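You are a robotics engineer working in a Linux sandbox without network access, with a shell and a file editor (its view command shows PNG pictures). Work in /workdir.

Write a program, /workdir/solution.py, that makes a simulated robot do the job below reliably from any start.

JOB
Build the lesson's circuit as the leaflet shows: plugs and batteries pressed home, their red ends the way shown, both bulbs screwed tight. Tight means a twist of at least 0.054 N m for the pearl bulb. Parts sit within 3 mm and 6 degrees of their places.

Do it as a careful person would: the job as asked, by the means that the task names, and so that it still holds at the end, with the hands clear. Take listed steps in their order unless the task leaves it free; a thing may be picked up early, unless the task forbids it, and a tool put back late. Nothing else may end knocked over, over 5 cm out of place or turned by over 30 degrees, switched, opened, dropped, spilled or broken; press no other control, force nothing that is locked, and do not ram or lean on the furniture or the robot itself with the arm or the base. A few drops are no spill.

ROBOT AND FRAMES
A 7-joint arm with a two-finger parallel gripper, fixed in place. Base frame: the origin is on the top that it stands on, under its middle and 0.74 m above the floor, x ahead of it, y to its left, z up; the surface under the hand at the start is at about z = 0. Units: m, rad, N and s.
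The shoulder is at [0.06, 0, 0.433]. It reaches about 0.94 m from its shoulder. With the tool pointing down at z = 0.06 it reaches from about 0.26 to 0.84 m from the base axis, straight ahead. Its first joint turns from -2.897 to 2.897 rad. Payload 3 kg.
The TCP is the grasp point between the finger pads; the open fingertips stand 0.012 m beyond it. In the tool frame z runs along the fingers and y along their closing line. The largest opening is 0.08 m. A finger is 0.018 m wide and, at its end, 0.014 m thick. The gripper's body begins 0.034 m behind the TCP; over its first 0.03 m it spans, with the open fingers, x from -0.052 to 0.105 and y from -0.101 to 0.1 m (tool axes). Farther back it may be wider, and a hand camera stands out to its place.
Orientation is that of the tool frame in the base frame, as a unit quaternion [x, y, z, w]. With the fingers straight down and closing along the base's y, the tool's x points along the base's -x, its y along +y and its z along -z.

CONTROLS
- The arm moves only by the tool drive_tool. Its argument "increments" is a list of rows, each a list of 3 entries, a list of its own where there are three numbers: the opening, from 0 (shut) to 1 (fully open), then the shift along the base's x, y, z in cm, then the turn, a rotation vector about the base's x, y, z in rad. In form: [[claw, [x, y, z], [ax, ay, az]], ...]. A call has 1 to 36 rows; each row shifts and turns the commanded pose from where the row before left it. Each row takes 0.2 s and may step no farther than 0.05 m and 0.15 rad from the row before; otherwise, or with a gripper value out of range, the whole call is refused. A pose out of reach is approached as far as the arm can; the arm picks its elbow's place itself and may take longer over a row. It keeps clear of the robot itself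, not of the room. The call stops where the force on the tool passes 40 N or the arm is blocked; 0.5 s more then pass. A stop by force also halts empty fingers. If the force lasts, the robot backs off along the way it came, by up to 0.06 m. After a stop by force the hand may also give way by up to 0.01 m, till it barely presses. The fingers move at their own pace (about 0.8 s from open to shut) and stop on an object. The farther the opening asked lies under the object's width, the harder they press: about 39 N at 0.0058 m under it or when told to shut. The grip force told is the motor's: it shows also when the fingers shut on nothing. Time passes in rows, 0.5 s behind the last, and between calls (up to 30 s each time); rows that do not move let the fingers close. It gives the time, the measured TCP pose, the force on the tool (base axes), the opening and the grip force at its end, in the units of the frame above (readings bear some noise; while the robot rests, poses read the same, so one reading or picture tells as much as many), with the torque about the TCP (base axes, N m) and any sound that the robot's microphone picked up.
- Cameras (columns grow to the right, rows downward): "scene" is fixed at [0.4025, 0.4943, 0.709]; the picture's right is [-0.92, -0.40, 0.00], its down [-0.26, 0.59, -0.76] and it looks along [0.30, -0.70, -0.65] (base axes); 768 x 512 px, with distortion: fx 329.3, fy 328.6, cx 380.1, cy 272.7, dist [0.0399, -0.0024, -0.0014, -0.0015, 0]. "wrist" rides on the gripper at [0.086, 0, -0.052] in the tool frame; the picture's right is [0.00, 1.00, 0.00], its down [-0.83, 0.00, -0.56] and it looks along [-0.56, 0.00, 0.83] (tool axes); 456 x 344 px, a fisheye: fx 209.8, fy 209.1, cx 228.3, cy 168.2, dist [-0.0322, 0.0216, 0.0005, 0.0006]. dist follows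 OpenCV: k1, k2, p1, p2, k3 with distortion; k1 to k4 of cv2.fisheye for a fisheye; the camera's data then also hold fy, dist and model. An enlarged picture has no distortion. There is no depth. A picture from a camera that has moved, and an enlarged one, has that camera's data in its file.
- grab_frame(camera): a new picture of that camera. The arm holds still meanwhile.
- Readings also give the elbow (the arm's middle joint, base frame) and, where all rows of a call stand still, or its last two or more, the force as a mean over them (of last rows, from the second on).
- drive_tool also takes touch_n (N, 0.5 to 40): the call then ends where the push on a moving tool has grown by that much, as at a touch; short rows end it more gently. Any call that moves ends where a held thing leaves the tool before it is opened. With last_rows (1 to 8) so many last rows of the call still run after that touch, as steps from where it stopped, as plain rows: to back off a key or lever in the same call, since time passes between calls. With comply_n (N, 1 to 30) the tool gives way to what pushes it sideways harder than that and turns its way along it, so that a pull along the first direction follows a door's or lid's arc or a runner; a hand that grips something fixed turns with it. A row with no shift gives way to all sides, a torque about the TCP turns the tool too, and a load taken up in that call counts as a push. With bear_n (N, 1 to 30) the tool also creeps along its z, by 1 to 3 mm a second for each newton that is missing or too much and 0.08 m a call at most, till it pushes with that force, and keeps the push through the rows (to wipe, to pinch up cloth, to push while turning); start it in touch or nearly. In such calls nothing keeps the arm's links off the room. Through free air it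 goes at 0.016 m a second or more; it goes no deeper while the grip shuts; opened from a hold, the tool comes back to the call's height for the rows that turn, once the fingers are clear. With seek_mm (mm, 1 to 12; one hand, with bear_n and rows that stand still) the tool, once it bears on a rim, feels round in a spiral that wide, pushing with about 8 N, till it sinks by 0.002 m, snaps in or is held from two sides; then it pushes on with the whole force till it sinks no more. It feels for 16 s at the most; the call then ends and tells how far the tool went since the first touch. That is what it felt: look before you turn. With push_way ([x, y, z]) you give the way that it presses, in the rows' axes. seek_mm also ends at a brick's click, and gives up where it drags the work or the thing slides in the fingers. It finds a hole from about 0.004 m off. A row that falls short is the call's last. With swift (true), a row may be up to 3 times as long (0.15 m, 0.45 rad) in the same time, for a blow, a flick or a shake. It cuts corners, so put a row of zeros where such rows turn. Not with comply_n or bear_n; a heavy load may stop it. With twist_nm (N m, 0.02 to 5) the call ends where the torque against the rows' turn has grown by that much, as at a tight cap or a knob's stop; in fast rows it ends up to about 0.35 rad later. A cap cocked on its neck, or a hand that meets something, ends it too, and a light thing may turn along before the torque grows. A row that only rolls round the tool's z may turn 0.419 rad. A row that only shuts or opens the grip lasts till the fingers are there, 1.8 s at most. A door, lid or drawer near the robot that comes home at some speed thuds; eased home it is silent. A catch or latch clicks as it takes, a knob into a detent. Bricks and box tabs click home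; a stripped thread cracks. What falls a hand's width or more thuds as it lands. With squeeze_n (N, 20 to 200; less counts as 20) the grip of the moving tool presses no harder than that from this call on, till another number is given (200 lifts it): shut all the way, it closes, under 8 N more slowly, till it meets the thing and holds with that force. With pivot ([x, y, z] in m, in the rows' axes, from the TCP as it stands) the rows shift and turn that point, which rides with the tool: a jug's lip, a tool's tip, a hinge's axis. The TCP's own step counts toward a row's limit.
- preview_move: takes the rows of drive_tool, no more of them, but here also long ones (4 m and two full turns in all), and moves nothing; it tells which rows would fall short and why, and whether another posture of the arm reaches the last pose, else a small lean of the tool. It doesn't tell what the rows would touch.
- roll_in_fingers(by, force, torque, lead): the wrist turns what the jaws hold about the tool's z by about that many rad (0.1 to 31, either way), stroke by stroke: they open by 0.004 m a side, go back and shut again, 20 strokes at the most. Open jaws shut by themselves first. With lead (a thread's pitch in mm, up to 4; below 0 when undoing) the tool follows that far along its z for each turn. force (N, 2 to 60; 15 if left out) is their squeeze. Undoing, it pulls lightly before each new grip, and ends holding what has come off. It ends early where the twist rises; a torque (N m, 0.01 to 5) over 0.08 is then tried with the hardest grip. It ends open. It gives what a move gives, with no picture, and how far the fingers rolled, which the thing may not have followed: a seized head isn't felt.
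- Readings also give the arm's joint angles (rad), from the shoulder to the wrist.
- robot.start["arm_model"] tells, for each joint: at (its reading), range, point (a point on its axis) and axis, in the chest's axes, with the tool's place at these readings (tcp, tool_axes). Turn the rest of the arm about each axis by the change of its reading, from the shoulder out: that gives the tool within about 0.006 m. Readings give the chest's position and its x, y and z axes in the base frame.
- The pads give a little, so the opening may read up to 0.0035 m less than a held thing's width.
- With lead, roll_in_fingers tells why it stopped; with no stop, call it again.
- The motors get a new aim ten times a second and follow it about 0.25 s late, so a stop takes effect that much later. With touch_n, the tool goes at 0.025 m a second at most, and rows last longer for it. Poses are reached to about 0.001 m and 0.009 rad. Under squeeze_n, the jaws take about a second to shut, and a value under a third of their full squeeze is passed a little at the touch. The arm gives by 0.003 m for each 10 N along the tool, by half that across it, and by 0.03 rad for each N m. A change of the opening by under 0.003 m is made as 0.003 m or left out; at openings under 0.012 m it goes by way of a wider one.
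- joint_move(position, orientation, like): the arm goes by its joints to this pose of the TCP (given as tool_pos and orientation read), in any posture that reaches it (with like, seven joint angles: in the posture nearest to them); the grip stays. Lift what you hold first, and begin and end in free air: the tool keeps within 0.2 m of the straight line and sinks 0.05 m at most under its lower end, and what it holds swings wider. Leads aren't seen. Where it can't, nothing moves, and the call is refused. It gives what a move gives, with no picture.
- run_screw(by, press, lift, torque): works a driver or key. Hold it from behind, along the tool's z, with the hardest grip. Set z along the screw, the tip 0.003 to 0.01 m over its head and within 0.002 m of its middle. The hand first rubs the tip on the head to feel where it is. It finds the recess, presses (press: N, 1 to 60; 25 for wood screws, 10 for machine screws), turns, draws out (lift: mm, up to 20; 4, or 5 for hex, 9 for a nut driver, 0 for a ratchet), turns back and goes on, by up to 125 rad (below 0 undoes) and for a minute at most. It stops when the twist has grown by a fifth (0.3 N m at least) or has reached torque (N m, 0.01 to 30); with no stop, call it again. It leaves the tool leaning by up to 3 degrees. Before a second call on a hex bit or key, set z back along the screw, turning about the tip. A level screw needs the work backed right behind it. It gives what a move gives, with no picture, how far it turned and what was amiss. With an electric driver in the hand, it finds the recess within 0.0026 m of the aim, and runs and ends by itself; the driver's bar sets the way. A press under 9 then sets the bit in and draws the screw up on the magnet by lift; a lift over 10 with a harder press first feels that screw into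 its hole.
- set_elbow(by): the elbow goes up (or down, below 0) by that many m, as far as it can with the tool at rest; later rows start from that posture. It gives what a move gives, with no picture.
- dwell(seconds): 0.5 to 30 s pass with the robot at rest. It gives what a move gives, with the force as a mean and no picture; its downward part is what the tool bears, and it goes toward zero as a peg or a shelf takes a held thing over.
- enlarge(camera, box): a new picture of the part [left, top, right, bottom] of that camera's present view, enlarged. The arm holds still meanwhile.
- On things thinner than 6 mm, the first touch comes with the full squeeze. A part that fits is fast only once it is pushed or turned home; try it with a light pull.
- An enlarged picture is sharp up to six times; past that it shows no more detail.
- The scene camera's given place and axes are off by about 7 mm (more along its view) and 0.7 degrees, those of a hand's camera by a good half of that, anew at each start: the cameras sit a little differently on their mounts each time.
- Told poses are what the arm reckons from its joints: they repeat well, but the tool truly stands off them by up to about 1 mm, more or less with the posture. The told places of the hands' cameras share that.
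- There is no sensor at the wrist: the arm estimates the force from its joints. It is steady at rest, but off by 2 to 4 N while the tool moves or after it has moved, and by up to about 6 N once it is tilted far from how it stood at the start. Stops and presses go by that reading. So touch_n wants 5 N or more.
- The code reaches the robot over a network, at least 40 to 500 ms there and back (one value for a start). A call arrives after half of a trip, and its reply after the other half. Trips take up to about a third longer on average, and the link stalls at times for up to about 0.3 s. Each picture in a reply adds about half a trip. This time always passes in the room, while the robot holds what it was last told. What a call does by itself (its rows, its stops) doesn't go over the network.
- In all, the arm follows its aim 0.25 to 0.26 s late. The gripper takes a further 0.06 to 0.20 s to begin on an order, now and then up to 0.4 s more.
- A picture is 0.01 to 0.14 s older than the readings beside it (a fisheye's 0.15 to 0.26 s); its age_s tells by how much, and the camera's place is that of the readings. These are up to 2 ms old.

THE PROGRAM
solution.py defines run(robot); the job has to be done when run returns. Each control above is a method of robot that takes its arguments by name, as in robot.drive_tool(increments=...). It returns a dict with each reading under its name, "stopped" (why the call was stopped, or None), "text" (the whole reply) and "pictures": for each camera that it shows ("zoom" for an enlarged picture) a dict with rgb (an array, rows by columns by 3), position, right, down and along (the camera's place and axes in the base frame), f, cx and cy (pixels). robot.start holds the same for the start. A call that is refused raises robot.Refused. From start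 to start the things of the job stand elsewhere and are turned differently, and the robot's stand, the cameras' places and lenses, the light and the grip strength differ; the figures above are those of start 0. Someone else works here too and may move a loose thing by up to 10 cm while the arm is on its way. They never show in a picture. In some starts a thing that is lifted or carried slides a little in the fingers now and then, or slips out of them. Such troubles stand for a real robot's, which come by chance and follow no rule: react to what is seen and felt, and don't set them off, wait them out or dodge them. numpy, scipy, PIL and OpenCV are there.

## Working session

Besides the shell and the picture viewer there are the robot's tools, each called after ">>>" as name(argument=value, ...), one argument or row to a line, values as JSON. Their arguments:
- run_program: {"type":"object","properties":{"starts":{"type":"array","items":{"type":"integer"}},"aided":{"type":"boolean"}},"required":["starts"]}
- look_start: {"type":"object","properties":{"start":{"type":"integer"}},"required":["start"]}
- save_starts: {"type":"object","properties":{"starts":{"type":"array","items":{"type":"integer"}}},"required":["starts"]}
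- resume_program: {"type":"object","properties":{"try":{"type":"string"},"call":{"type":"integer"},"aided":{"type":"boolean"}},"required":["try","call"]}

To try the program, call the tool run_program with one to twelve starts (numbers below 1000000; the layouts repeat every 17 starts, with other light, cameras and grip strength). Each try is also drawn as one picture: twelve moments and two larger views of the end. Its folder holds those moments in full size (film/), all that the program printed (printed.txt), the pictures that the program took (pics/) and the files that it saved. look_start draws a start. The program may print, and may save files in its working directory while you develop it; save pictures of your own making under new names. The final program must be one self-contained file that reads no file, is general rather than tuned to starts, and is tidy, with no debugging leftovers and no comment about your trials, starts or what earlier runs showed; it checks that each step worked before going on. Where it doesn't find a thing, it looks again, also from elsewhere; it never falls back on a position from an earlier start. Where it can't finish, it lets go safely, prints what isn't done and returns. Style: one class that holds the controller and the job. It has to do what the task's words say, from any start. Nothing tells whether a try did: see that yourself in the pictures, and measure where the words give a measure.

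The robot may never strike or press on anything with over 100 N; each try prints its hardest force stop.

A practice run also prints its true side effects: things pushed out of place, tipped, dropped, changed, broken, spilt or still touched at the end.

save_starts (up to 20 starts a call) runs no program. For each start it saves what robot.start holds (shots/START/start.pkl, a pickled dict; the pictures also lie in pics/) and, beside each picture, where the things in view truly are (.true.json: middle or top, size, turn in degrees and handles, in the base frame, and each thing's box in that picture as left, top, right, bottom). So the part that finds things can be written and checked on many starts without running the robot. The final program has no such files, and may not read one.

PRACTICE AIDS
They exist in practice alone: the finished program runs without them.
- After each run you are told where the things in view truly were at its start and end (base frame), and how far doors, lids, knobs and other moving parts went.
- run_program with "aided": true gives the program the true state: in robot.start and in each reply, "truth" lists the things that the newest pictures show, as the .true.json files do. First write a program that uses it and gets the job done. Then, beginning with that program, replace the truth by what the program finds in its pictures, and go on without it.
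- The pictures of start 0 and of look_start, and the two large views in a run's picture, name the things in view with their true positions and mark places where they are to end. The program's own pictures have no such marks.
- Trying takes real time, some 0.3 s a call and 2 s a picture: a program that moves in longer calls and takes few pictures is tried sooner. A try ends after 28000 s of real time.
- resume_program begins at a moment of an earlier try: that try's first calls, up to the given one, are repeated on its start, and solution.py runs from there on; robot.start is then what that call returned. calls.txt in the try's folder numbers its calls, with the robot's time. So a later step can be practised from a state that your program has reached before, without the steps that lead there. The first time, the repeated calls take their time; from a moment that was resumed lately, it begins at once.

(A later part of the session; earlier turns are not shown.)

```bash
cd /workdir && ls && wc -l src/*.py && cat src/d_motion.py
```

```text
dev
lay.py
mk.sh
pics
runs
shots
solution.py
src
stage
start0
  233 src/a_geometry.py
  212 src/b_models.py
  380 src/c_vision.py
  212 src/d_motion.py
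  265 src/e_looking.py
  173 src/f_planning.py
  129 src/g_handling.py
  123 src/h_job.py
 1727 total
# ---------------------------------------------------------------- the robot and its job

DOWNWARD = np.diag([-1.0, 1.0, -1.0])
TRAVEL_FLOOR, HOVER = 0.08, 0.135
LIFT = 0.03
PLAY = 3.5 * MM
ARM_GAP = 0.015
USUAL_STRAIN = 0.8
TIGHT = 0.08
SURE = 2.5
PATIENCE = 30
ZONES = [(-0.34, 0), (0.34, 0), (0, -0.05), (-0.36, -0.22), (0.36, -0.22), (-0.38, 0.2), (0.38, 0.2), (0, -0.25),
         (-0.58, 0), (0.58, 0)]


class Setback(Exception):
    """A step did not work out."""


class CircuitBuilder:
    """Finds the parts, plans each one's way to its place on the panel and puts it there."""

    def __init__(self, robot):
        self.robot = robot
        self.random = np.random.default_rng(0)
        self.heard, self.at_rest = '', True
        self.note(robot.start)
        self.aim, self.claw = self.tool, 1.0
        self.lens = robot.start['pictures']['wrist']
        self.mount = inverse(self.tool) @ camera_pose(self.lens)
        self.scene_eye = robot.start['pictures']['scene']['position']
        self.gain, self.fix = 1 / 255, np.eye(4)
        self.panel = self.leaflet = self.held = self.in_hand = None
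        self.boards, self.parts, self.clutter, self.way_out = [], [], [], []
        self.bare_spots, self.attempts = [], []
        self.last_seen = None
        self.surveyed, self.fumbles, self.patience = False, 0, PATIENCE
        self.places = [SimpleNamespace(step=step, kind=kind, pose=flat(x * MM, y * MM, kind.home))
                       for step, items in enumerate(LESSON) for kind, (x, y) in items]

    # ------------------------------------------------------------ talking to the robot

    def call(self, control, **arguments):
        try:
            reply = getattr(self.robot, control)(**arguments)
        except self.robot.Refused as refusal:
            raise Setback(f'{control} was refused: {refusal}') from None
        if 'tool_pos' in reply:
            self.note(reply)
        self.at_rest = control in ('dwell', 'enlarge')
        return reply

    def note(self, reply):
        self.tool = pose(reply['tool_pos'], Rotation.from_quat(reply['orientation']).as_matrix())
        self.joints = np.array(reply['joint angles'])
        self.gap = reply['finger_gap']
        self.heard += str(reply.get('heard') or '')

    def rows(self, waypoints, step):
        rows = []
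        for start, end in zip([self.aim, *waypoints], waypoints):
            change = difference(end, start)
            count = int(np.ceil(max(1, np.linalg.norm(change[:3]) / step, np.linalg.norm(change[3:]) / 0.1)))
            rows += [[self.claw, (change[:3] * 100 / count).tolist(), (change[3:] / count).tolist()]] * count
        return rows

    def drive(self, waypoints, step=0.02, **options):
        """Straight lines through the poses; whether the tool got to the last one without a stop."""
        rows = self.rows(waypoints, step)
        for first in range(0, len(rows), 36):
            if self.call('drive_tool', increments=rows[first:first + 36], **options)['stopped']:
                self.aim = self.tool
                self.check_grip()
                return False
        self.aim = waypoints[-1]
        self.check_grip()
        return True

    def shift(self, by, **options):
        return self.drive([moved(self.aim, by)], **options)

    def settle(self, waypoints):
        """Goes through the poses, and takes out what the readings then show the tool to be off by."""
        arrived = self.drive(waypoints)
        error = difference(waypoints[-1], self.tool)
        if not arrived or np.linalg.norm(error[:3]) > 5 * MM or np.linalg.norm(error[3:]) > 0.05:
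            self.aim = self.tool
            raise Setback('the hand did not get where it was sent')
        if np.linalg.norm(error[:3]) > 0.7 * MM or np.linalg.norm(error[3:]) > 0.012:
            self.drive([nudged(self.aim, error)])

    def set_opening(self, opening, **options):
        self.claw = float(np.clip(opening / FULL_OPENING, 0, 1))
        self.drive([self.aim], **options)

    def check_grip(self):
        if self.held and self.gap < 5 * MM:
            part, self.held = self.held, None
            self.lose(part, (self.tool @ self.in_hand)[:3, 3], 'slipped out of the fingers')

    # ------------------------------------------------------------ moving through free air

    def furniture(self, margin=0.0):
        boxes = STAND + [(pose(self.scene_eye), np.full(3, 0.05))]
        if self.leaflet is not None:
            boxes += placed(self.panel.pose, SURROUNDINGS) + placed(self.leaflet, LEAFLET_BOXES)
        return [(T, half + margin) for T, half in boxes]

    def things(self, *without):
        """The boxes of the boards and of the parts that lie or sit somewhere."""
        return [box for thing in self.boards + self.parts if all(thing is not other for other in (self.held, *without))
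                for box in placed(thing.pose, thing.kind.boxes)]

    def room(self, *without):
        """Everything that is known to be in the way, as stacked boxes."""
        table = span((-2000, 2000), (-2000, 2000), (-100, 0))
        return stacked([table] + self.furniture(2.5 * MM) + self.things(*without) + self.clutter)

    def air(self):
        """The same for free travel: a floor covers all that is low, and the leaflet too until it is found."""
        floor = 0.3 if self.leaflet is None else TRAVEL_FLOOR
        return stacked([span((-2000, 2000), (-2000, 2000), (-100, floor / MM))] + self.furniture())

    def carried(self):
        boxes = HAND_BODY + fingers(self.gap)
        return boxes + placed(self.in_hand, self.held.kind.boxes) if self.held else boxes

    def air_gaps(self, joints, air):
        return np.minimum(arm_gaps(joints, air), box_gaps(link_frames(joints)[:, 7], self.carried(), air).min(1))

    def route(self, goal):
        """Postures from here to the goal, with clear straight joint moves between them."""
        air = self.air()
        nodes = [self.joints, goal]
        needed = min(0.02, self.air_gaps(np.array(nodes), air).min() - 2 * MM)
        for end in nodes[:2]:
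            tool = link_frames(end)[7]
            outward = unit((tool[:3, 3] - SHOULDER) * [1, 1, 0])
            for shift in (0.06 * Z, 0.14 * Z, 0.08 * (Z + outward), 0.08 * (Z - outward)):
                nodes.append(nearest_posture(moved(tool, shift), end))
            nodes.append(np.array([np.arctan2(outward[1], outward[0]), -0.3, 0, 2.3, 0, 1.1, end[6]]))
        nodes = [joints for joints in nodes if joints is not None]
        for extra in (0, 30, 80):
            for _ in range(extra):
                mix = nodes[0] + (goal - nodes[0]) * self.random.random() + self.random.normal(0, 0.4, 7)
                nodes.append(np.clip(mix, *JOINT_RANGE.T))
            nodes = nodes[:2] + [q for q, gap in zip(nodes[2:], self.air_gaps(np.array(nodes), air)[2:]) if gap > needed]
            queue, reached = [(0.0, 0.0, (0,))], set()
            while queue:
                _, length, path = heapq.heappop(queue)
                here = nodes[path[-1]]
                if path[-1] in reached:
                    continue
                if len(path) > 1:
                    before = nodes[path[-2]]
                    samples = np.linspace(before, here, 3 + int(np.linalg.norm(here - before) / 0.04))
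                    if self.air_gaps(samples, air).min() < needed:
                        continue
                if path[-1] == 1:
                    return [nodes[k] for k in path[1:]]
                reached.add(path[-1])
                for k, node in enumerate(nodes):
                    if k not in reached:
                        further = length + 0.3 + np.linalg.norm(node - here)
                        heapq.heappush(queue, (further + np.linalg.norm(goal - node), further, path + (k,)))
        raise Setback('there is no clear way for the arm')

    def swing(self, goal, splits=4):
        """One straight joint move; if it is long or the robot refuses it, its halves."""
        start, tool = self.joints, link_frames(goal)[7]
        if np.abs(goal - start).max() < 1.5 or not splits:
            try:
                reply = self.call('joint_move', position=tool[:3, 3].tolist(), like=goal.tolist(),
                                  orientation=Rotation.from_matrix(tool[:3, :3]).as_quat().tolist())
            except Setback:
                if not splits:
                    raise
            else:
                self.aim = self.tool if reply['stopped'] else tool
                self.check_grip()
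                if reply['stopped']:
                    raise Setback('a move was stopped: ' + reply['stopped'])
                return
        self.swing((start + goal) / 2, splits - 1)
        self.swing(goal, splits - 1)

    def travel(self, goal):
        self.withdraw()
        for joints in self.route(goal):
            self.swing(joints)

    def withdraw(self):
        """Back up into free air along the way that the hand came down."""
        for _ in range(3):
            ahead = [T for T in self.way_out if T[2, 3] > self.tool[2, 3] + MM]
            if not ahead or self.drive(ahead, step=0.015):
                break
        self.way_out = []

    def best_posture(self, tool, room, needed):
        """The easiest clear posture for the tool's pose, with its cost; (None, inf) if there is none."""
        found = postures(tool)
        costs = strain(found) + 0.02 * ((found - self.joints) ** 2).sum(1)
        order = np.argsort(costs)
        for some, tolerance in ((order[:6], 1.0), (order, np.inf)):
            if len(some):
                gaps = arm_gaps(found[some], room)
                totals = np.where(gaps > needed, costs[some] + 3 * np.exp((needed - gaps) / 0.008), np.inf)
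                if totals.min() < costs[some[0]] + tolerance:
                    return found[some[np.argmin(totals)]], totals.min()
        return None, np.inf
```

```bash
cd /workdir && cat src/g_handling.py
```

```text
    # ------------------------------------------------------------ handling parts

    def lower(self, height):
        """Down to the height unless the hand meets something first; how far above it the hand then is."""
        self.shift((height - self.tool[2, 3]) * Z, step=0.004, touch_n=7)
        return self.tool[2, 3] - height

    def reach(self, part, link):
        """Brings the open fingers to just above a part; the tool's pose at the part."""
        self.withdraw()
        self.set_opening(FULL_OPENING)
        self.travel(link.way.joints)
        own = inverse(part.pose) @ link.tool
        self.confirm(part)
        tool = part.pose @ own
        self.claw = (link.width + 2 * PLAY) / FULL_OPENING
        self.way_out = [moved(tool, shift) for shift in link.way.down[::-1]]
        self.settle([moved(tool, shift) for shift in (*link.way.down, 0.018 * Z)])
        return tool

    def grasp(self, part, link):
        """Closes the fingers on a part; the tool's pose at the part."""
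        tool = self.reach(part, link)
        if self.lower(tool[2, 3]) > 2 * MM:
            self.lose(part, part.pose[:3, 3], 'did not let the fingers past')
        self.set_opening(0, squeeze_n=part.kind.squeeze)
        if not min(link.width - 4 * MM, 0.014) < self.gap < link.width + 3 * MM:
            self.set_opening(link.width + 2 * PLAY)
            self.lose(part, part.pose[:3, 3], 'was not caught')
        return tool

    def pick(self, part, link):
        self.attempts.append(link.tool)
        tool = self.grasp(part, link)
        self.held, self.in_hand, self.fumbles = part, inverse(self.tool) @ part.pose, 0
        self.in_hand[1, 3] = (inverse(tool) @ part.pose)[1, 3]
        self.way_out = [moved(tool, shift) for shift in link.way.up]
        self.withdraw()
        self.sight_held()

    def release(self):
        """Lets go of the part where it is now."""
        self.held.pose, self.held = self.tool @ self.in_hand, None
        self.set_opening(self.gap + 2 * PLAY)

    def lay_down(self, height):
        """Lowers the held part onto what is under it, lets go, and looks how it has come to rest."""
        part = self.held
        self.lower(height)
        self.release()
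        self.forget(part)
        self.last_seen = part.pose[:3, 3]
        self.inspect(self.last_seen)

    def put(self, link, place):
        """Carries the held part to the planned spot and sets it down there."""
        part, spot = self.held, link.spot
        self.attempts.append(link.tool)
        self.travel(link.way.joints)
        self.way_out = [moved(link.tool, shift) for shift in link.way.up]
        self.settle([moved(link.tool, shift) for shift in link.way.down])
        if spot.role == 'patch':
            return self.lay_down(link.tool[2, 3] - 2 * MM)
        own = inverse(spot.board.pose) @ link.pose
        self.heard = ''
        tool = self.insert(spot, own)
        if spot.role == 'home':
            self.push_home(tool[2, 3])
        self.release()
        height, part.pose = part.pose[2, 3], spot.board.pose @ own
        if spot.role != 'rack':
            part.place, part.done = place, part.kind is not BULB and 'snap' in self.heard
            part.pose = moved(self.panel.pose @ place.pose, 0 * Z if part.done else (height - part.kind.home) * Z)
        self.withdraw()

    def insert(self, spot, own):
        """Lines the held part up with its holes by sight and lowers it into them; the tool's pose for the spot."""
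        part = self.held
        for attempt in range(3):
            self.sight_held()
            target = self.sight_board(spot.board, (spot.board.pose @ own)[:3, 3]) @ own
            tool = target @ inverse(self.in_hand)
            if not np.isfinite(self.tightness(tool[None], self.gap + 2 * PLAY, self.room(), 1.5 * MM)[0]):
                raise Setback(f'the {part.kind.name} has shifted in the fingers')
            self.way_out[0] = moved(tool, LIFT * Z)
            self.settle([moved(tool, (spot.rim + 4 * MM) * Z)])
            depth = min(spot.rim, 8 * MM if spot.role == 'home' else spot.rim)
            for miss in 1.2 * MM * attempt * np.r_[0, np.exp(2j * np.pi * np.arange(5 * attempt) / max(5 * attempt, 1))]:
                if miss:
                    self.drive([moved(tool, (miss.real, miss.imag, spot.rim + 2 * MM))])
                if self.lower(tool[2, 3] + spot.rim - depth) < max(depth - 4 * MM, 1.5 * MM):
                    return tool
                self.shift(2 * MM * Z)
            self.drive([self.way_out[0]])
        raise Setback(f'the {part.kind.name} does not go into its holes')

    def push_home(self, height):
        """Pushes down a little harder each time till the part snaps in, then takes the load off."""
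        for beyond in (2, 4, 6, 8, 10):
            if 'snap' in self.heard or not self.shift((height - beyond * MM - self.aim[2, 3]) * Z, step=0.002):
                break
        self.shift((self.tool[2, 3] + 0.5 * MM - self.aim[2, 3]) * Z)

    def press(self, part):
        """Presses a part that stands at its place home, with both fingertips on its top."""
        tool = self.reach(part, self.plan_fastening(part))
        height = tool[2, 3] - part.pose[2, 3] + part.kind.home
        self.heard = ''
        self.push_home(height)
        part.done = 'snap' in self.heard or self.tool[2, 3] < height + MM
        if not part.done:
            self.lose(part, part.pose[:3, 3], 'did not snap in')
        part.pose = self.panel.pose @ part.place.pose
        self.withdraw()

    def screw(self, part):
        """Turns a bulb that stands in its socket till the twist stops it at once."""
        self.grasp(part, self.plan_fastening(part))
        for _ in range(5):
            reply = self.call('roll_in_fingers', by=20, force=20, torque=TIGHT, lead=1.8)
            part.done = 'twist' in str(reply['stopped']) and abs(reply['fingers rolled']) < 0.3
            if part.done:
                break
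        self.aim, self.claw = self.tool, self.gap / FULL_OPENING
        self.way_out = [pose(T[:3, 3], self.tool[:3, :3]) for T in self.way_out]
        if not part.done:
            self.lose(part, part.pose[:3, 3], 'did not get tight')
        part.pose = self.panel.pose @ part.place.pose
        self.withdraw()
```

```bash
cd /workdir && cat src/e_looking.py
```

```text
    # ------------------------------------------------------------ looking

    def look(self, point, radius):
        """An enlarged view from the hand's camera of a ball round the point."""
        if not self.at_rest:
            self.call('dwell', seconds=0.5)
        local = apply(inverse(self.tool @ self.mount @ self.fix), point)
        size = np.array(self.lens['rgb'].shape[1::-1])
        half = np.minimum(self.lens['f'] * np.arctan2(radius, np.linalg.norm(local)), size / 2)
        middle = np.clip(lens_pixels(self.lens, local)[0], half, size - half)
        box = np.r_[middle - half, middle + half].round().astype(int).tolist()
        picture = self.call('enlarge', camera='wrist', box=box)['pictures']['zoom']
        return as_view(picture, self.gain, self.fix, placed(self.tool, HAND_BODY + fingers(self.gap)))

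    def blinds(self, *without):
        """The boxes that may hide a thing from the camera."""
        boxes = self.things(*without) + self.furniture()
        if self.held and all(self.held is not other for other in without):
            boxes += placed(self.tool @ self.in_hand, self.held.kind.boxes)
        return [(T, np.maximum(half - 1.5 * MM, MM)) for T, half in boxes]

    def view_from(self, point, radius, distance, slant, others=(), heading=None):
        """Takes the camera to a place that suits the distance and slant asked, away from the other views, and looks."""
        count = 4000
        lean = Rotation.from_rotvec(self.random.normal(0, 0.28, (count, 3)) * [1, 1, 0])
        axes = (lean * Rotation.from_rotvec(self.random.uniform(-np.pi, np.pi, (count, 1)) * Z)).as_matrix() @ DOWNWARD
        leeway = max(0.0, 28 * DEG - np.arctan2(radius, distance)) * self.random.uniform(-1, 1, (2, count))
        rays = unit(np.column_stack([-np.tan(18 * DEG + leeway[0]), np.tan(leeway[1]), np.ones(count)]))
        rays = np.einsum('nij,nj->ni', axes, rays)
        stretch = 1 + self.random.random(count) ** 3
        places = point - (distance * stretch)[:, None] * rays - axes @ self.mount[:3, 3]
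        costs = (np.abs(np.arccos(-rays[:, 2]) / DEG - slant) / 8) ** 2 + 4 * (stretch - 1) + lean.magnitude()
        costs += 2 * np.linalg.norm(places - self.tool[:3, 3], axis=1)
        costs += 0.3 * Rotation.from_matrix(axes @ self.tool[:3, :3].T).magnitude()
        for other in others:
            costs += np.maximum(50 - np.arccos(rays @ unit(point - other.eye[:3, 3])) / DEG, 0) / 5
        if heading is not None:
            costs += 3 * (1 - axes[:, :, 0] @ heading)
        wrists = places - 0.207 * axes[:, :, 2] - SHOULDER
        costs[(np.linalg.norm(wrists, axis=1) > 0.78) | (places[:, 2] < HOVER)] = np.inf
        air, blinds, options = self.air(), stacked(self.blinds()), []
        probes = point + 0.3 * radius * np.array([X, -X, Y, -Y, 0 * Z])
        probes[:, 2] = np.maximum(point[2] - 0.01, ground(probes, self.boards) + 5 * MM)
        for k in np.argsort(costs)[:np.isfinite(costs).sum()]:
            tool = pose(places[k], axes[k])
            if box_gaps([tool], self.carried(), air).min() > 0.02:
                joints, effort = self.best_posture(tool, air, 0.025)
                if joints is not None:
                    covered = hidden(probes, (tool @ self.mount)[:3, 3], *blinds).mean()
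                    options.append((costs[k] + effort + 5 * covered, joints))
            if len(options) == 25:
                break
        if not options:
            raise Setback('there is no place to look from')
        self.travel(min(options, key=lambda option: option[0])[1])
        return self.look(point, radius)

    def find_panel(self):
        """Looks down on the table from high up, in one direction after another, till the panel shows."""
        self.leaflet = None
        self.shift((0.42 - self.aim[2, 3]) * Z, step=0.045)
        for reach, bearing in itertools.product((0.44, 0.55), (0.1, -0.5, 0.7, -1.1, 1.3)):
            tool = spun(Z, bearing) @ pose((reach, 0, 0.42), turn(Y, 10 * DEG) @ DOWNWARD)
            joints, _ = self.best_posture(tool, self.air(), ARM_GAP)
            if joints is None:
                continue
            self.travel(joints)
            view = self.look(apply(spun(Z, bearing), (reach - 0.06, 0, PANEL_TOP)), 0.24)
            T = spot_panel(view)
            if T is not None:
                white = from_above(view, T, (0.14, 0.06), PANEL_TOP)[0].reshape(-1, 3)
                self.gain = 0.7 / 255 / np.median(white, 0)
                self.panel = SimpleNamespace(kind=PANEL, pose=T)
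                self.boards = [self.panel]
                return
        raise Setback('the panel was not found')

    def calibrate(self):
        """Views of the panel from all round give its pose and the camera's true place on the hand."""
        middle = apply(self.panel.pose, PANEL_TOP * Z)
        views = [self.view_from(middle, radius, distance, slant, heading=self.panel.pose[:3, :3] @ turn(Z, side * DEG) @ X)
                 for radius, distance, slant, side in ((0.17, 0.33, 8, -90), (0.13, 0.2, 28, -90), (0.13, 0.2, 25, 0),
                                                       (0.17, 0.3, 25, 60), (0.13, 0.2, 25, 180), (0.17, 0.3, 25, 140))]
        told = views[0].eye
        found = fit(PANEL.shape, self.panel.pose, views, (8, 6, 5, 4, 3, 2, 1, 0.7, 0.5),
                    (1, 1, 0.2 * MM, 0.0003, 0.0003, 1), blinds=self.blinds(self.panel), calibrate=True)
        if agreement(found) < 0.5:
            raise Setback('the views of the panel do not agree')
        self.panel.pose, self.fix = found[0], self.fix @ inverse(told) @ views[0].eye

    def find_racks(self):
        """Finds the rack on either side of the panel; the one that shows bulb holes more clearly is the lamp rack."""
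        sides, views = [], []
        for x, y in ZONES[:2]:
            zone = self.panel.pose @ flat(x, y, RACK_TOP)
            for radius, slant in ((0.23, 0), (0.28, 20), (0.32, 30)):
                view = self.view_from(zone[:3, 3], radius, 0.42, slant)
                outlines = sorted(spot_racks(view, zone), key=lambda T: np.linalg.norm(T[:3, 3] - zone[:3, 3]))
                if outlines:
                    sides.append([max((fit(rack.shape, outlines[0] @ spun(Z, yaw), [view], (4, 3, 2, 1, 0.7), RESTING)
                                       for yaw in (0, np.pi)), key=merit) for rack in RACKS])
                    break
            views.append((zone, view))
        sides.sort(key=lambda fits: merit(fits[1]) - merit(fits[0]))
        self.boards += [SimpleNamespace(kind=RACKS[k], pose=fits[k][0]) for k, fits in enumerate(sides)]
        return [self.chart(zone, view) for zone, view in views]

    def chart(self, zone, view):
        """A map of what stands out in a view; what is bulky there counts as clutter."""
        mask, bulky, points = strangers(view, zone, (0.26, 0.28), self.boards, self.furniture(0.012))
        for row, column in np.argwhere(ndimage.uniform_filter(bulky * 1.0, 9)[4::9, 4::9] > 0.5) * 9 + 4:
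            cell = pose((*points[row, column, :2], 0.012), zone[:3, :3])
            if all(np.linalg.norm(cell[:3, 3] - other[:3, 3]) > 0.015 for other, _ in self.clutter):
                self.clutter.append((cell, np.array([0.009, 0.009, 0.012])))
        return SimpleNamespace(view=view, mask=mask, points=points)

    def survey(self):
        self.find_panel()
        view = self.view_from(apply(self.panel.pose, (0, 0.14, 0)), 0.36, 0.45, 10)
        self.leaflet = spot_leaflet(view, self.panel.pose)
        self.calibrate()
        self.leaflet = spot_leaflet(self.view_from(apply(self.leaflet, (0, 0, 0.02)), 0.28, 0.36, 10), self.panel.pose)
        self.search(KINDS, self.find_racks(), thorough=False)
        self.surveyed = True

    def missing(self, kind, sureness=0.0):
        known = sum(part.kind is kind and part.conviction > sureness for part in self.parts)
        return sum(place.kind is kind for place in self.places) > known

    def search(self, kinds, charts=(), thorough=True):
        """Inspects whatever stands out on the table, zone by zone, till these kinds of part are all accounted for."""
        zones = [self.panel.pose @ flat(x, y, RACK_TOP) for x, y in ZONES]
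        if self.last_seen is not None:
            zones.sort(key=lambda zone: np.linalg.norm(zone[:2, 3] - self.last_seen[:2]))
            zones.insert(0, pose((*self.last_seen[:2], RACK_TOP), self.panel.pose[:3, :3]))
        visits = [(zone, 5, 0.45) for zone in zones[len(charts):]]
        visits += [(zone, 35, 0.25) for zone in zones if thorough]
        charts, tried, least = list(charts), [], 0.45
        while any(self.missing(kind, SURE) for kind in kinds):
            shares = [(point, 0.0) for point in tried] + [(point, 0.4) for point in self.bare_spots]
            leads = [likeliest(chart, self.parts, self.boards, shares) for chart in charts]
            score, point = max(leads, key=lambda lead: lead[0], default=(0, None))
            if score > least:
                tried.append(point)
                if not self.inspect(point):
                    self.bare_spots.append(point)
            elif visits and any(self.missing(kind) for kind in kinds):
                zone, slant, least = visits.pop(0)
                charts.append(self.chart(zone, self.view_from(zone[:3, 3], 0.2, 0.36, slant)))
            else:
                return

    def close_views(self, point):
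        first = self.view_from(point, 0.06, 0.22, 28)
        return [first, self.view_from(point, 0.06, 0.22, 28, [first])]

    def inspect(self, point):
        """Two close views of a spot; a part that lies there becomes known, in place of the most doubtful if it is one too many."""
        point = np.r_[point[:2], ground(point, self.boards) + 0.012]
        part = identify(self.close_views(point), point, self.boards, self.blinds(), [part.pose[:3, 3] for part in self.parts])
        if part:
            surplus = not self.missing(part.kind)
            self.parts.append(part)
            if surplus:
                self.forget(min(self.loose(part.kind), key=lambda other: other.conviction))
        return part

    def standing_at(self, place, views):
        """The part that the views show at a place on the panel, the right way round, or None."""
        kind, home = place.kind, self.panel.pose @ place.pose
        found = max((fit(kind.shape, moved(home, share * kind.rim * Z), views, (3, 2, 1.2, 0.8, 0.5),
                         (2 * MM, 2 * MM, 4 * MM, 0.05, 0.05, 0.05), blinds=self.blinds(self.occupant(place)))
                     for share in (0, 0.35, 0.7)), key=merit)
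        off = difference(found[0], home)
        if (agreement(found) > 0.45 and painted(kind, found[0], views) > 0.5 and np.hypot(*off[:2]) < 2.5 * MM
                and -2.5 * MM < off[2] < kind.rim - 2 * MM and abs(off[5]) < 5 * DEG):
            return new_part(kind, moved(home, off[2] * Z), np.inf, place)
        return None

    def look_again(self, places):
        """Finds the parts that the places need; one that was lost may stand at its place, or have moved with its board."""
        if self.last_seen is not None and any(self.missing(place.kind) for place in places):
            for board in self.boards:
                if ground(self.last_seen, [board]):
                    self.refind(board)
            for place in places:
                point = (self.panel.pose @ place.pose)[:3, 3]
                if self.missing(place.kind) and not self.occupant(place) and np.hypot(*(point - self.last_seen)[:2]) < 0.03:
                    self.parts += filter(None, [self.standing_at(place, self.close_views(point))])
        self.search([place.kind for place in places if self.missing(place.kind)])
        self.last_seen = None

    def forget(self, part):
        self.parts = [other for other in self.parts if other is not part]

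    def lose(self, part, point, why):
        self.forget(part)
        self.last_seen = point
        raise Setback(f'the {part.kind.name} {why}')

    def confirm(self, part):
        """Checks from where the hand hovers that the part is still there, and sharpens its pose."""
        view = self.look(part.pose[:3, 3], 0.05)
        across, upward = (MM, 2 * MM) if part.place else (3 * MM, 0.3 * MM)
        found = fit(part.kind.shape, part.pose, [view], (3, 2, 1.2, 0.8, 0.5), (across, across, upward, 0.01, 0.01, 0.1),
                    blinds=self.blinds(part))
        if agreement(found) < 0.42 or np.linalg.norm(found[0][:3, 3] - part.pose[:3, 3]) > 6 * MM:
            self.lose(part, part.pose[:3, 3], 'is not where it was')
        part.pose = found[0]

    def sight_held(self):
        """Measures how the part lies in the fingers. A bulb shows neither its distance nor its lean well enough."""
        kind, expected = self.held.kind, self.tool @ self.in_hand
        view = self.look(expected[:3, 3], 0.045)
        ray, closing = unit(expected[:3, 3] - view.eye[:3, 3]), self.tool[:3, 1]
        axes = np.column_stack([unit(np.cross(closing, ray)), closing, unit(ray - closing * (ray @ closing))])
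        depth, lean = (0.3 * MM, 0.01) if kind is BULB else (4 * MM, 0.3)

        def refine(across, deeper, roll):
            start = nudged(expected, np.r_[axes @ (across, 0, deeper), closing * roll])
            return fit(kind.shape, start, [view], (3, 2, 1.2, 0.8, 0.5, 0.4), (4 * MM, 0.7 * MM, depth, 0.02, lean, 0.02), axes)

        found = refine(0, 0, 0)
        if agreement(found) < 0.6:
            starts = itertools.product((-5 * MM, 0, 5 * MM), (-depth, 0, depth), (-lean, 0, lean))
            found = max((refine(*start) for start in starts), key=merit)
        if agreement(found) > 0.35:
            self.in_hand = inverse(self.tool) @ found[0]

    def move_board(self, board, T):
        """Notes a board's new pose; what is on the board moves with it."""
        level = flat(*T[:2, 3], 0, np.arctan2(T[1, 0], T[0, 0]))
        for part in self.parts:
            if ground(part.pose[:3, 3], [board]):
                part.pose = level @ inverse(board.pose) @ part.pose
        board.pose = level

    def sight_board(self, board, point):
        """The board's pose as the camera sees it from here."""
        view = self.look(point, 0.075)
        slack = (3 * MM, 3 * MM, 0.6 * MM, 0.002, 0.002, 0.015)
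        found = fit(board.kind.shape, board.pose, [view], (3, 2, 1.2, 0.8, 0.5, 0.4), slack, blinds=self.blinds(board))
        if agreement(found) > 0.35:
            self.move_board(board, found[0])
            return found[0]
        if self.refind(board):
            raise Setback('a board has moved')
        raise Setback('the holes are not to be seen')

    def refind(self, board):
        """Looks at a whole board from above and follows it if it has moved; whether it has."""
        view = self.view_from(apply(board.pose, board.kind.top * Z), 0.26, 0.42, 5)
        blinds = self.furniture() + (placed(self.tool @ self.in_hand, self.held.kind.boxes) if self.held else [])

        def refine(x, y):
            return fit(board.kind.shape, board.pose @ flat(x, y, 0), [view], (12, 8, 5, 3, 2, 1), RESTING, blinds=blinds)

        found = here = refine(0, 0)
        if agreement(here) < 0.5:
            steps = np.arange(-0.1, 0.11, 0.025)
            found = max((refine(x, y) for x in steps for y in steps), key=merit)
        if agreement(found) < 0.45 or np.abs(difference(found[0], board.pose) * [1, 1, 0, 0, 0, 0.15]).max() < 2.5 * MM:
            return False
        self.move_board(board, found[0])
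        return True
```

```bash
cd /workdir && cat src/f_planning.py src/h_job.py
```

```text
    # ------------------------------------------------------------ planning grips

    def spots(self, part, place):
        """Where the part may be set down: at its place, in a rack's free holes, or lying on a free patch."""
        kind, spots = part.kind, []
        goals = ('home', 'entry') if place else ('patch',) if part is self.held else ('rack', 'patch')

        def add(role, board, T, rim, cost, tips=()):
            alike = [T @ turned for turned in kind.alike]
            poses = alike + [moved(each @ spun(X, tip * DEG), 3 * MM * Z) for each in alike for tip in tips]
            spots.append(SimpleNamespace(role=role, board=board, poses=np.array(poses), resting=len(alike), rest=T, rim=rim,
                                         cost=cost, final=role in goals))

        if place and kind is not BULB:
            add('home', self.panel, self.panel.pose @ place.pose, kind.rim, 0.0)
        if place and kind.entry:
            add('entry', self.panel, moved(self.panel.pose @ place.pose, kind.entry * Z), kind.rim - kind.entry, 2.0)
        others = np.array([other.pose[:2, 3] for other in self.parts if other is not self.held] + [(9, 9)])
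        for rack in self.boards[1:]:
            holes = rack.kind.bulb_holes if kind is BULB else [] if kind is BATTERY else rack.kind.sockets
            for (x, y), yaw in itertools.product(holes, (0, np.pi)[:1 + (len(kind.alike) == 1)]):
                T = rack.pose @ flat(x * MM, y * MM, RACK_TOP + 10 * MM, yaw)
                if np.linalg.norm(others - T[:2, 3], axis=1).min() > 0.036:
                    add('rack', rack, T, kind.rim, 1.0)
        axis, angle, height = kind.rests[0]
        lying = Rotation.align_vectors([turn(Y, angle * DEG) @ Z], [axis])[0].as_matrix()
        plug_sides = (0, np.pi) if len(kind.alike) == 1 else (0,)
        for point, yaw, side in itertools.product(self.free_patches(), np.arange(8) * np.pi / 4, plug_sides):
            T = pose(point + (height + 1) * MM * Z, turn(Z, yaw) @ lying) @ spun(X, side)
            add('patch', None, T, 0.0, 2.0, (-20, 20) if len(kind.alike) < 3 else ())
        return spots

    def free_patches(self):
        """A few points on the table or a rack with much room round them."""
        x, y = np.meshgrid(np.arange(-0.45, 0.46, 0.015), np.arange(-0.21, 0.13, 0.015))
        points = apply(self.panel.pose, np.column_stack([x.ravel(), y.ravel(), 0 * x.ravel()]))
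        rim = 0.035 * np.array([X, -X, Y, -Y])
        heights = ground(points[:, None] + rim, self.boards)
        points[:, 2] = heights[:, 0]
        frames, halves = self.room()
        gaps = point_gaps(points + 0.012 * Z, frames, halves)
        gaps[frames[:, 2, 3] + halves[:, 2] < points[:, 2:] + MM] = 1
        scores = np.minimum(gaps.min(1), 0.08) - 0.2 * np.abs(np.hypot(*points[:, :2].T) - 0.5) + points[:, 2]
        scores[(np.ptp(heights, axis=1) > 0) | (points[:, 2] > RACK_TOP) | (gaps.min(1) < 0.035)] = -np.inf
        patches = []
        while len(patches) < 4 and np.isfinite(scores.max()):
            patches.append(points[scores.argmax()])
            scores[np.linalg.norm(points - patches[-1], axis=1) < 0.12] = -np.inf
        return patches

    def tightness(self, tools, opening, room, leniency=0.0):
        """A cost for each tool pose that grows as the hand comes close to something; infinite where it would touch."""
        near = point_gaps(tools[:, :3, 3].mean(0), *room) < 0.22
        gaps = box_gaps(tools, fingers(opening) + HAND_BODY, (room[0][near], room[1][near]), 0.015)
        tips, rest = gaps[:, :2].min(1) + leniency - 0.5 * MM, gaps[:, 2:].min(1) + leniency - 2 * MM
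        least = np.minimum(tips, rest)
        costs = 2 * np.exp(-tips / (1.5 * MM)) + 3 * np.exp(-rest / (3 * MM)) + 4 * (least < 0)
        return np.where(least > -MM, costs, np.inf)

    def way_up(self, tool, width, room, load=(), may_slide=False):
        """A clear way between a tool pose and free air: its cost, the shifts down and up, and the posture at its top.

        A load that lies under an edge is slid out from there first.
        """
        def clear(shifts, boxes, needed):
            return box_gaps([moved(tool, shift) for shift in shifts], boxes, room).min() > needed

        def postures_along(shifts):
            path = [lowest]
            for shift in shifts:
                joints = nearest_posture(moved(tool, shift), path[-1])
                if joints is None or np.abs(joints - path[-1]).max() > 0.45:
                    return None
                path.append(joints)
            return np.array(path) if arm_gaps(np.array(path), room).min() > ARM_GAP else None

        lowest, cost = self.best_posture(tool, room, ARM_GAP)
        hand, outward = HAND_BODY + fingers(width + 2 * PLAY), unit((tool[:3, 3] - SHOULDER) * [1, 1, 0])
        rise = max(HOVER - tool[2, 3] - LIFT, 0.01)
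        slides = [0 * Z] + [reach * turn(Z, k * np.pi / 6) @ X for reach in (0.02, 0.035) for k in range(12) if may_slide]
        for slant in () if lowest is None else (Z, Z + 0.7 * outward, Z - 0.4 * outward, Z + 1.5 * outward):
            shifts = np.array([LIFT * Z / 2] + [LIFT * Z + rise * slant * share for share in (0, 0.3, 0.65, 1)])
            path = postures_along(shifts) if clear(shifts[1:], hand, 2 * MM) else None
            for slide in () if path is None else slides:
                level = [3 * MM * Z + slide * share for share in (0.3, 0.65, 1)]
                if load and not clear(shifts[1:] + slide, load, 2 * MM):
                    continue
                if slide.any() and not (clear([*level, *shifts + slide], hand, MM) and clear([level[-1], shifts[0] + slide], load, 0)):
                    continue
                cost += max(strain(path).max() - strain(lowest), 0) + np.linalg.norm(slant - Z) + 2 * slide.any()
                up = [level[0] * Z, level[-1]] if slide.any() else []
                return SimpleNamespace(cost=cost, joints=path[-1], down=shifts[[-1, 1]], up=[*up, *shifts[[1, -1]] + slide])
        return SimpleNamespace(cost=np.inf)

    def cheapest_chain(self, part, spots, families):
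        """The best chain of grips from the first spot to a final one: its cost and its links, or None.

        Every grip at every spot starts with a hopeful cost. Those on the best chain are then checked, first for the hand
        and then for the arm, until the best chain holds only checked ones.
        """
        room = self.room(part)
        tools = np.concatenate([family.tools for family in families])
        widths = np.concatenate([np.full(len(family.tools), family.width) for family in families])
        for spot in spots:
            tilt = np.arccos(np.clip(-spot.poses[:, 2, :3] @ tools[:, :3, 2].T, -1, 1)) / DEG
            limit = 20 if spot.role == 'home' else 62
            spot.costs = np.where(tilt < limit, 2 * (tilt / limit) ** 2, np.inf) + USUAL_STRAIN
            spot.costs += np.concatenate([family.costs for family in families]) / 2
            spot.screened, spot.ways = False, {}
            for T in self.attempts:
                same = np.abs(spot.poses[:, None] @ tools - T) * [1, 1, 1, 20]
                spot.costs += 3 * (same.max((2, 3)) < 0.25)
        if spots[0].role == 'hand':
            spots[0].costs = np.where(np.arange(len(tools)) == 0, 0, np.inf)[None]
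            spots[0].screened, spots[0].ways = True, {(0, 0): None}
        final = np.array([spot.final for spot in spots])
        put = np.array([spot.costs.min(0) + spot.cost for spot in spots])
        take = np.array([spot.costs[:spot.resting].min(0) for spot in spots])
        while True:
            rest = np.where(final, 0, np.inf)
            for _ in range(4):
                onward = (put + rest[:, None]).min(0)
                rest = np.where(final, 0, (take + onward).min(1))
            if not np.isfinite(rest[0]):
                return None
            chain, here = [], 0
            while not final[here]:
                grip = np.argmin(take[here] + onward)
                there = np.argmin(put[:, grip] + rest)
                chain += [(here, spots[here].costs[:spots[here].resting, grip].argmin(), grip),
                          (there, spots[there].costs[:, grip].argmin(), grip)]
                here = there
            doubtful = [(spots[n].screened, n, k, grip) for n, k, grip in chain if (k, grip) not in spots[n].ways]
            if not doubtful:
                return rest[0], [SimpleNamespace(spot=spots[n], pose=spots[n].poses[k], tool=spots[n].poses[k] @ tools[grip],
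                                                 width=widths[grip], way=spots[n].ways[k, grip]) for n, k, grip in chain]
            screened, n, k, grip = min(doubtful, key=lambda entry: entry[0])
            spot = spots[n]
            if screened:
                load = placed(inverse(tools[grip]), part.kind.boxes)
                spot.ways[k, grip] = self.way_up(spot.poses[k] @ tools[grip], widths[grip], room, load, spot.role == 'start')
                spot.costs[k, grip] += max(spot.ways[k, grip].cost - USUAL_STRAIN, 0)
            else:
                for width in set(widths):
                    rows, columns = np.nonzero(np.isfinite(spot.costs) & (widths == width))
                    if len(rows):
                        spot.costs[rows, columns] += self.tightness(spot.poses[rows] @ tools[columns], width + 2 * PLAY, room)
                spot.screened = True
            put[n], take[n] = spot.costs.min(0) + spot.cost, spot.costs[:spot.resting].min(0)

    def start_spot(self, part, role):
        poses = np.array([part.pose @ turned for turned in part.kind.alike])
        return SimpleNamespace(role=role, poses=poses, resting=len(poses), cost=np.inf, final=False)

    def plan(self, part, place):
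        """How to take the part, from where it lies or from the fingers, to its place; with no place, to a free spot."""
        if part is self.held:
            grip = SimpleNamespace(width=self.gap, tools=inverse(self.in_hand)[None], costs=np.zeros(1))
            return self.cheapest_chain(part, [self.start_spot(part, 'hand')] + self.spots(part, place), [grip] + part.kind.grips)
        return self.cheapest_chain(part, [self.start_spot(part, 'start')] + self.spots(part, place), part.kind.grips)

    def plan_fastening(self, part):
        """The best way to bring the hand onto a part that stands at its place."""
        room, family = self.room(part), part.kind.fastening
        turns = part.kind.alike[:18:2] if part.kind is BULB else [np.eye(4)]
        tools = part.pose @ np.array([turned @ tool for turned in turns for tool in family.tools])
        costs = self.tightness(tools, family.width + 2 * PLAY, room) + 20 * (1 + tools[:, 2, 2])
        ways = [(self.way_up(tools[k], family.width, room), k) for k in np.nonzero(np.isfinite(costs))[0]]
        way, k = min(ways, key=lambda option: option[0].cost + costs[option[1]], default=(None, None))
        if way is None or not np.isfinite(way.cost):
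            raise Setback(f'the hand cannot get at the {part.kind.name}')
        return SimpleNamespace(tool=tools[k], width=family.width, way=way)

    # ------------------------------------------------------------ the job

    def occupant(self, place):
        return next((part for part in self.parts if part.place is place), None)

    def open_places(self):
        return [place for place in self.places if not any(part.place is place and part.done for part in self.parts)]

    def loose(self, kind):
        return [part for part in self.parts if part.kind is kind and not part.place]

    def put_down(self, place):
        """Makes the next move with the held part, planned for how it is held; after two mishaps it is laid down."""
        self.fumbles += 1
        plan = (self.fumbles < 3 and self.plan(self.held, place)) or (self.fumbles < 5 and self.plan(self.held, None))
        if plan:
            self.put(plan[1][1], place)
        else:
            self.unload()

    def unload(self):
        """Lays the held part down on a free patch, however it hangs in the fingers."""
        for point, yaw in itertools.product(self.free_patches(), np.arange(8) * np.pi / 4):
            tool = pose(point + 0.01 * Z, turn(Z, yaw) @ DOWNWARD)
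            way = self.way_up(tool, self.gap, self.room())
            if np.isfinite(way.cost):
                self.travel(way.joints)
                self.way_out = [moved(tool, shift) for shift in way.up]
                self.settle([moved(tool, way.down[0]), moved(tool, 0.05 * Z)])
                return self.lay_down(tool[2, 3])
        raise Setback(f'there is nowhere to put the {self.held.kind.name}')

    def advance(self, places):
        """Does the next thing toward filling the open places of one step: the leftmost that can be done."""
        if self.held:
            return self.put_down(next((place for place in places if place.kind is self.held.kind), None))
        self.look_again(places)
        for part in filter(None, map(self.occupant, places)):
            return self.screw(part) if part.kind is BULB else self.press(part)
        for place in places:
            plans = [(plan, part) for part in self.loose(place.kind) for plan in [self.plan(part, place)] if plan]
            if plans:
                (_, chain), part = min(plans, key=lambda option: option[0][0] + 10 * (option[1].conviction < SURE))
                self.pick(part, chain[0])
                return self.put_down(place)
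        self.make_way([part for place in places for part in self.loose(place.kind)])

    def make_way(self, stuck):
        """Takes away a neighbour of a part that cannot be gripped; failing that, has a fresh look at the part."""
        for part in stuck:
            def distance(other):
                return np.linalg.norm(other.pose[:3, 3] - part.pose[:3, 3])
            for other in sorted(self.parts, key=distance):
                plan = other is not part and not other.place and distance(other) < 0.12 and self.plan(other, None)
                if plan:
                    self.pick(other, plan[1][0])
                    return self.put(plan[1][1], None)
        if stuck:
            self.clutter = []
            self.lose(stuck[0], stuck[0].pose[:3, 3], 'cannot be gripped')
        self.patience -= PATIENCE // 3
        raise Setback('a part was not found')

    def check_circuit(self):
        """Looks the finished circuit over, closely where there is doubt; what is not at home is open again."""
        def at_home(part):
            return part and part.pose[2, 3] < part.kind.home + 2 * MM

        middle = apply(self.panel.pose, PANEL_TOP * Z)
        views = [self.view_from(middle, 0.16, 0.27, 25)]
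        views.append(self.view_from(middle, 0.16, 0.27, 25, views))
        for place in self.places:
            if not at_home(self.standing_at(place, views)):
                point = (self.panel.pose @ place.pose)[:3, 3]
                if not at_home(self.standing_at(place, self.close_views(point))):
                    self.lose(self.occupant(place), point, 'is not at home')

    def assemble(self):
        """Works through the leaflet's steps in their order, and takes up again whatever goes wrong."""
        for _ in range(150):
            places = self.open_places()
            try:
                if not self.surveyed:
                    self.survey()
                elif places:
                    self.advance([place for place in places if place.step == places[0].step])
                else:
                    return self.check_circuit()
            except Setback as setback:
                self.patience -= 1
                if self.patience <= 0:
                    raise
                print(f'Trying again: {setback}.')
            if len(self.open_places()) < len(places):
                self.attempts = []
        raise Setback('the work makes no headway')

    def let_go(self):
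        """Sets down what is in the fingers, at the worst right where the hand is, and takes the hand up."""
        with suppress(Setback):
            if self.held:
                self.unload()
        with suppress(Setback):
            if self.held:
                self.way_out = [self.tool]
                self.lower(0.01)
                self.release()
        with suppress(Setback):
            self.withdraw()

    def build(self):
        try:
            self.assemble()
        except Setback as setback:
            print(f'Giving up: {setback}.')
        finally:
            self.let_go()
        for place in self.open_places():
            print(f'Not done: the {place.kind.name} of step {place.step + 1}.')


def run(robot):
    CircuitBuilder(robot).build()
```

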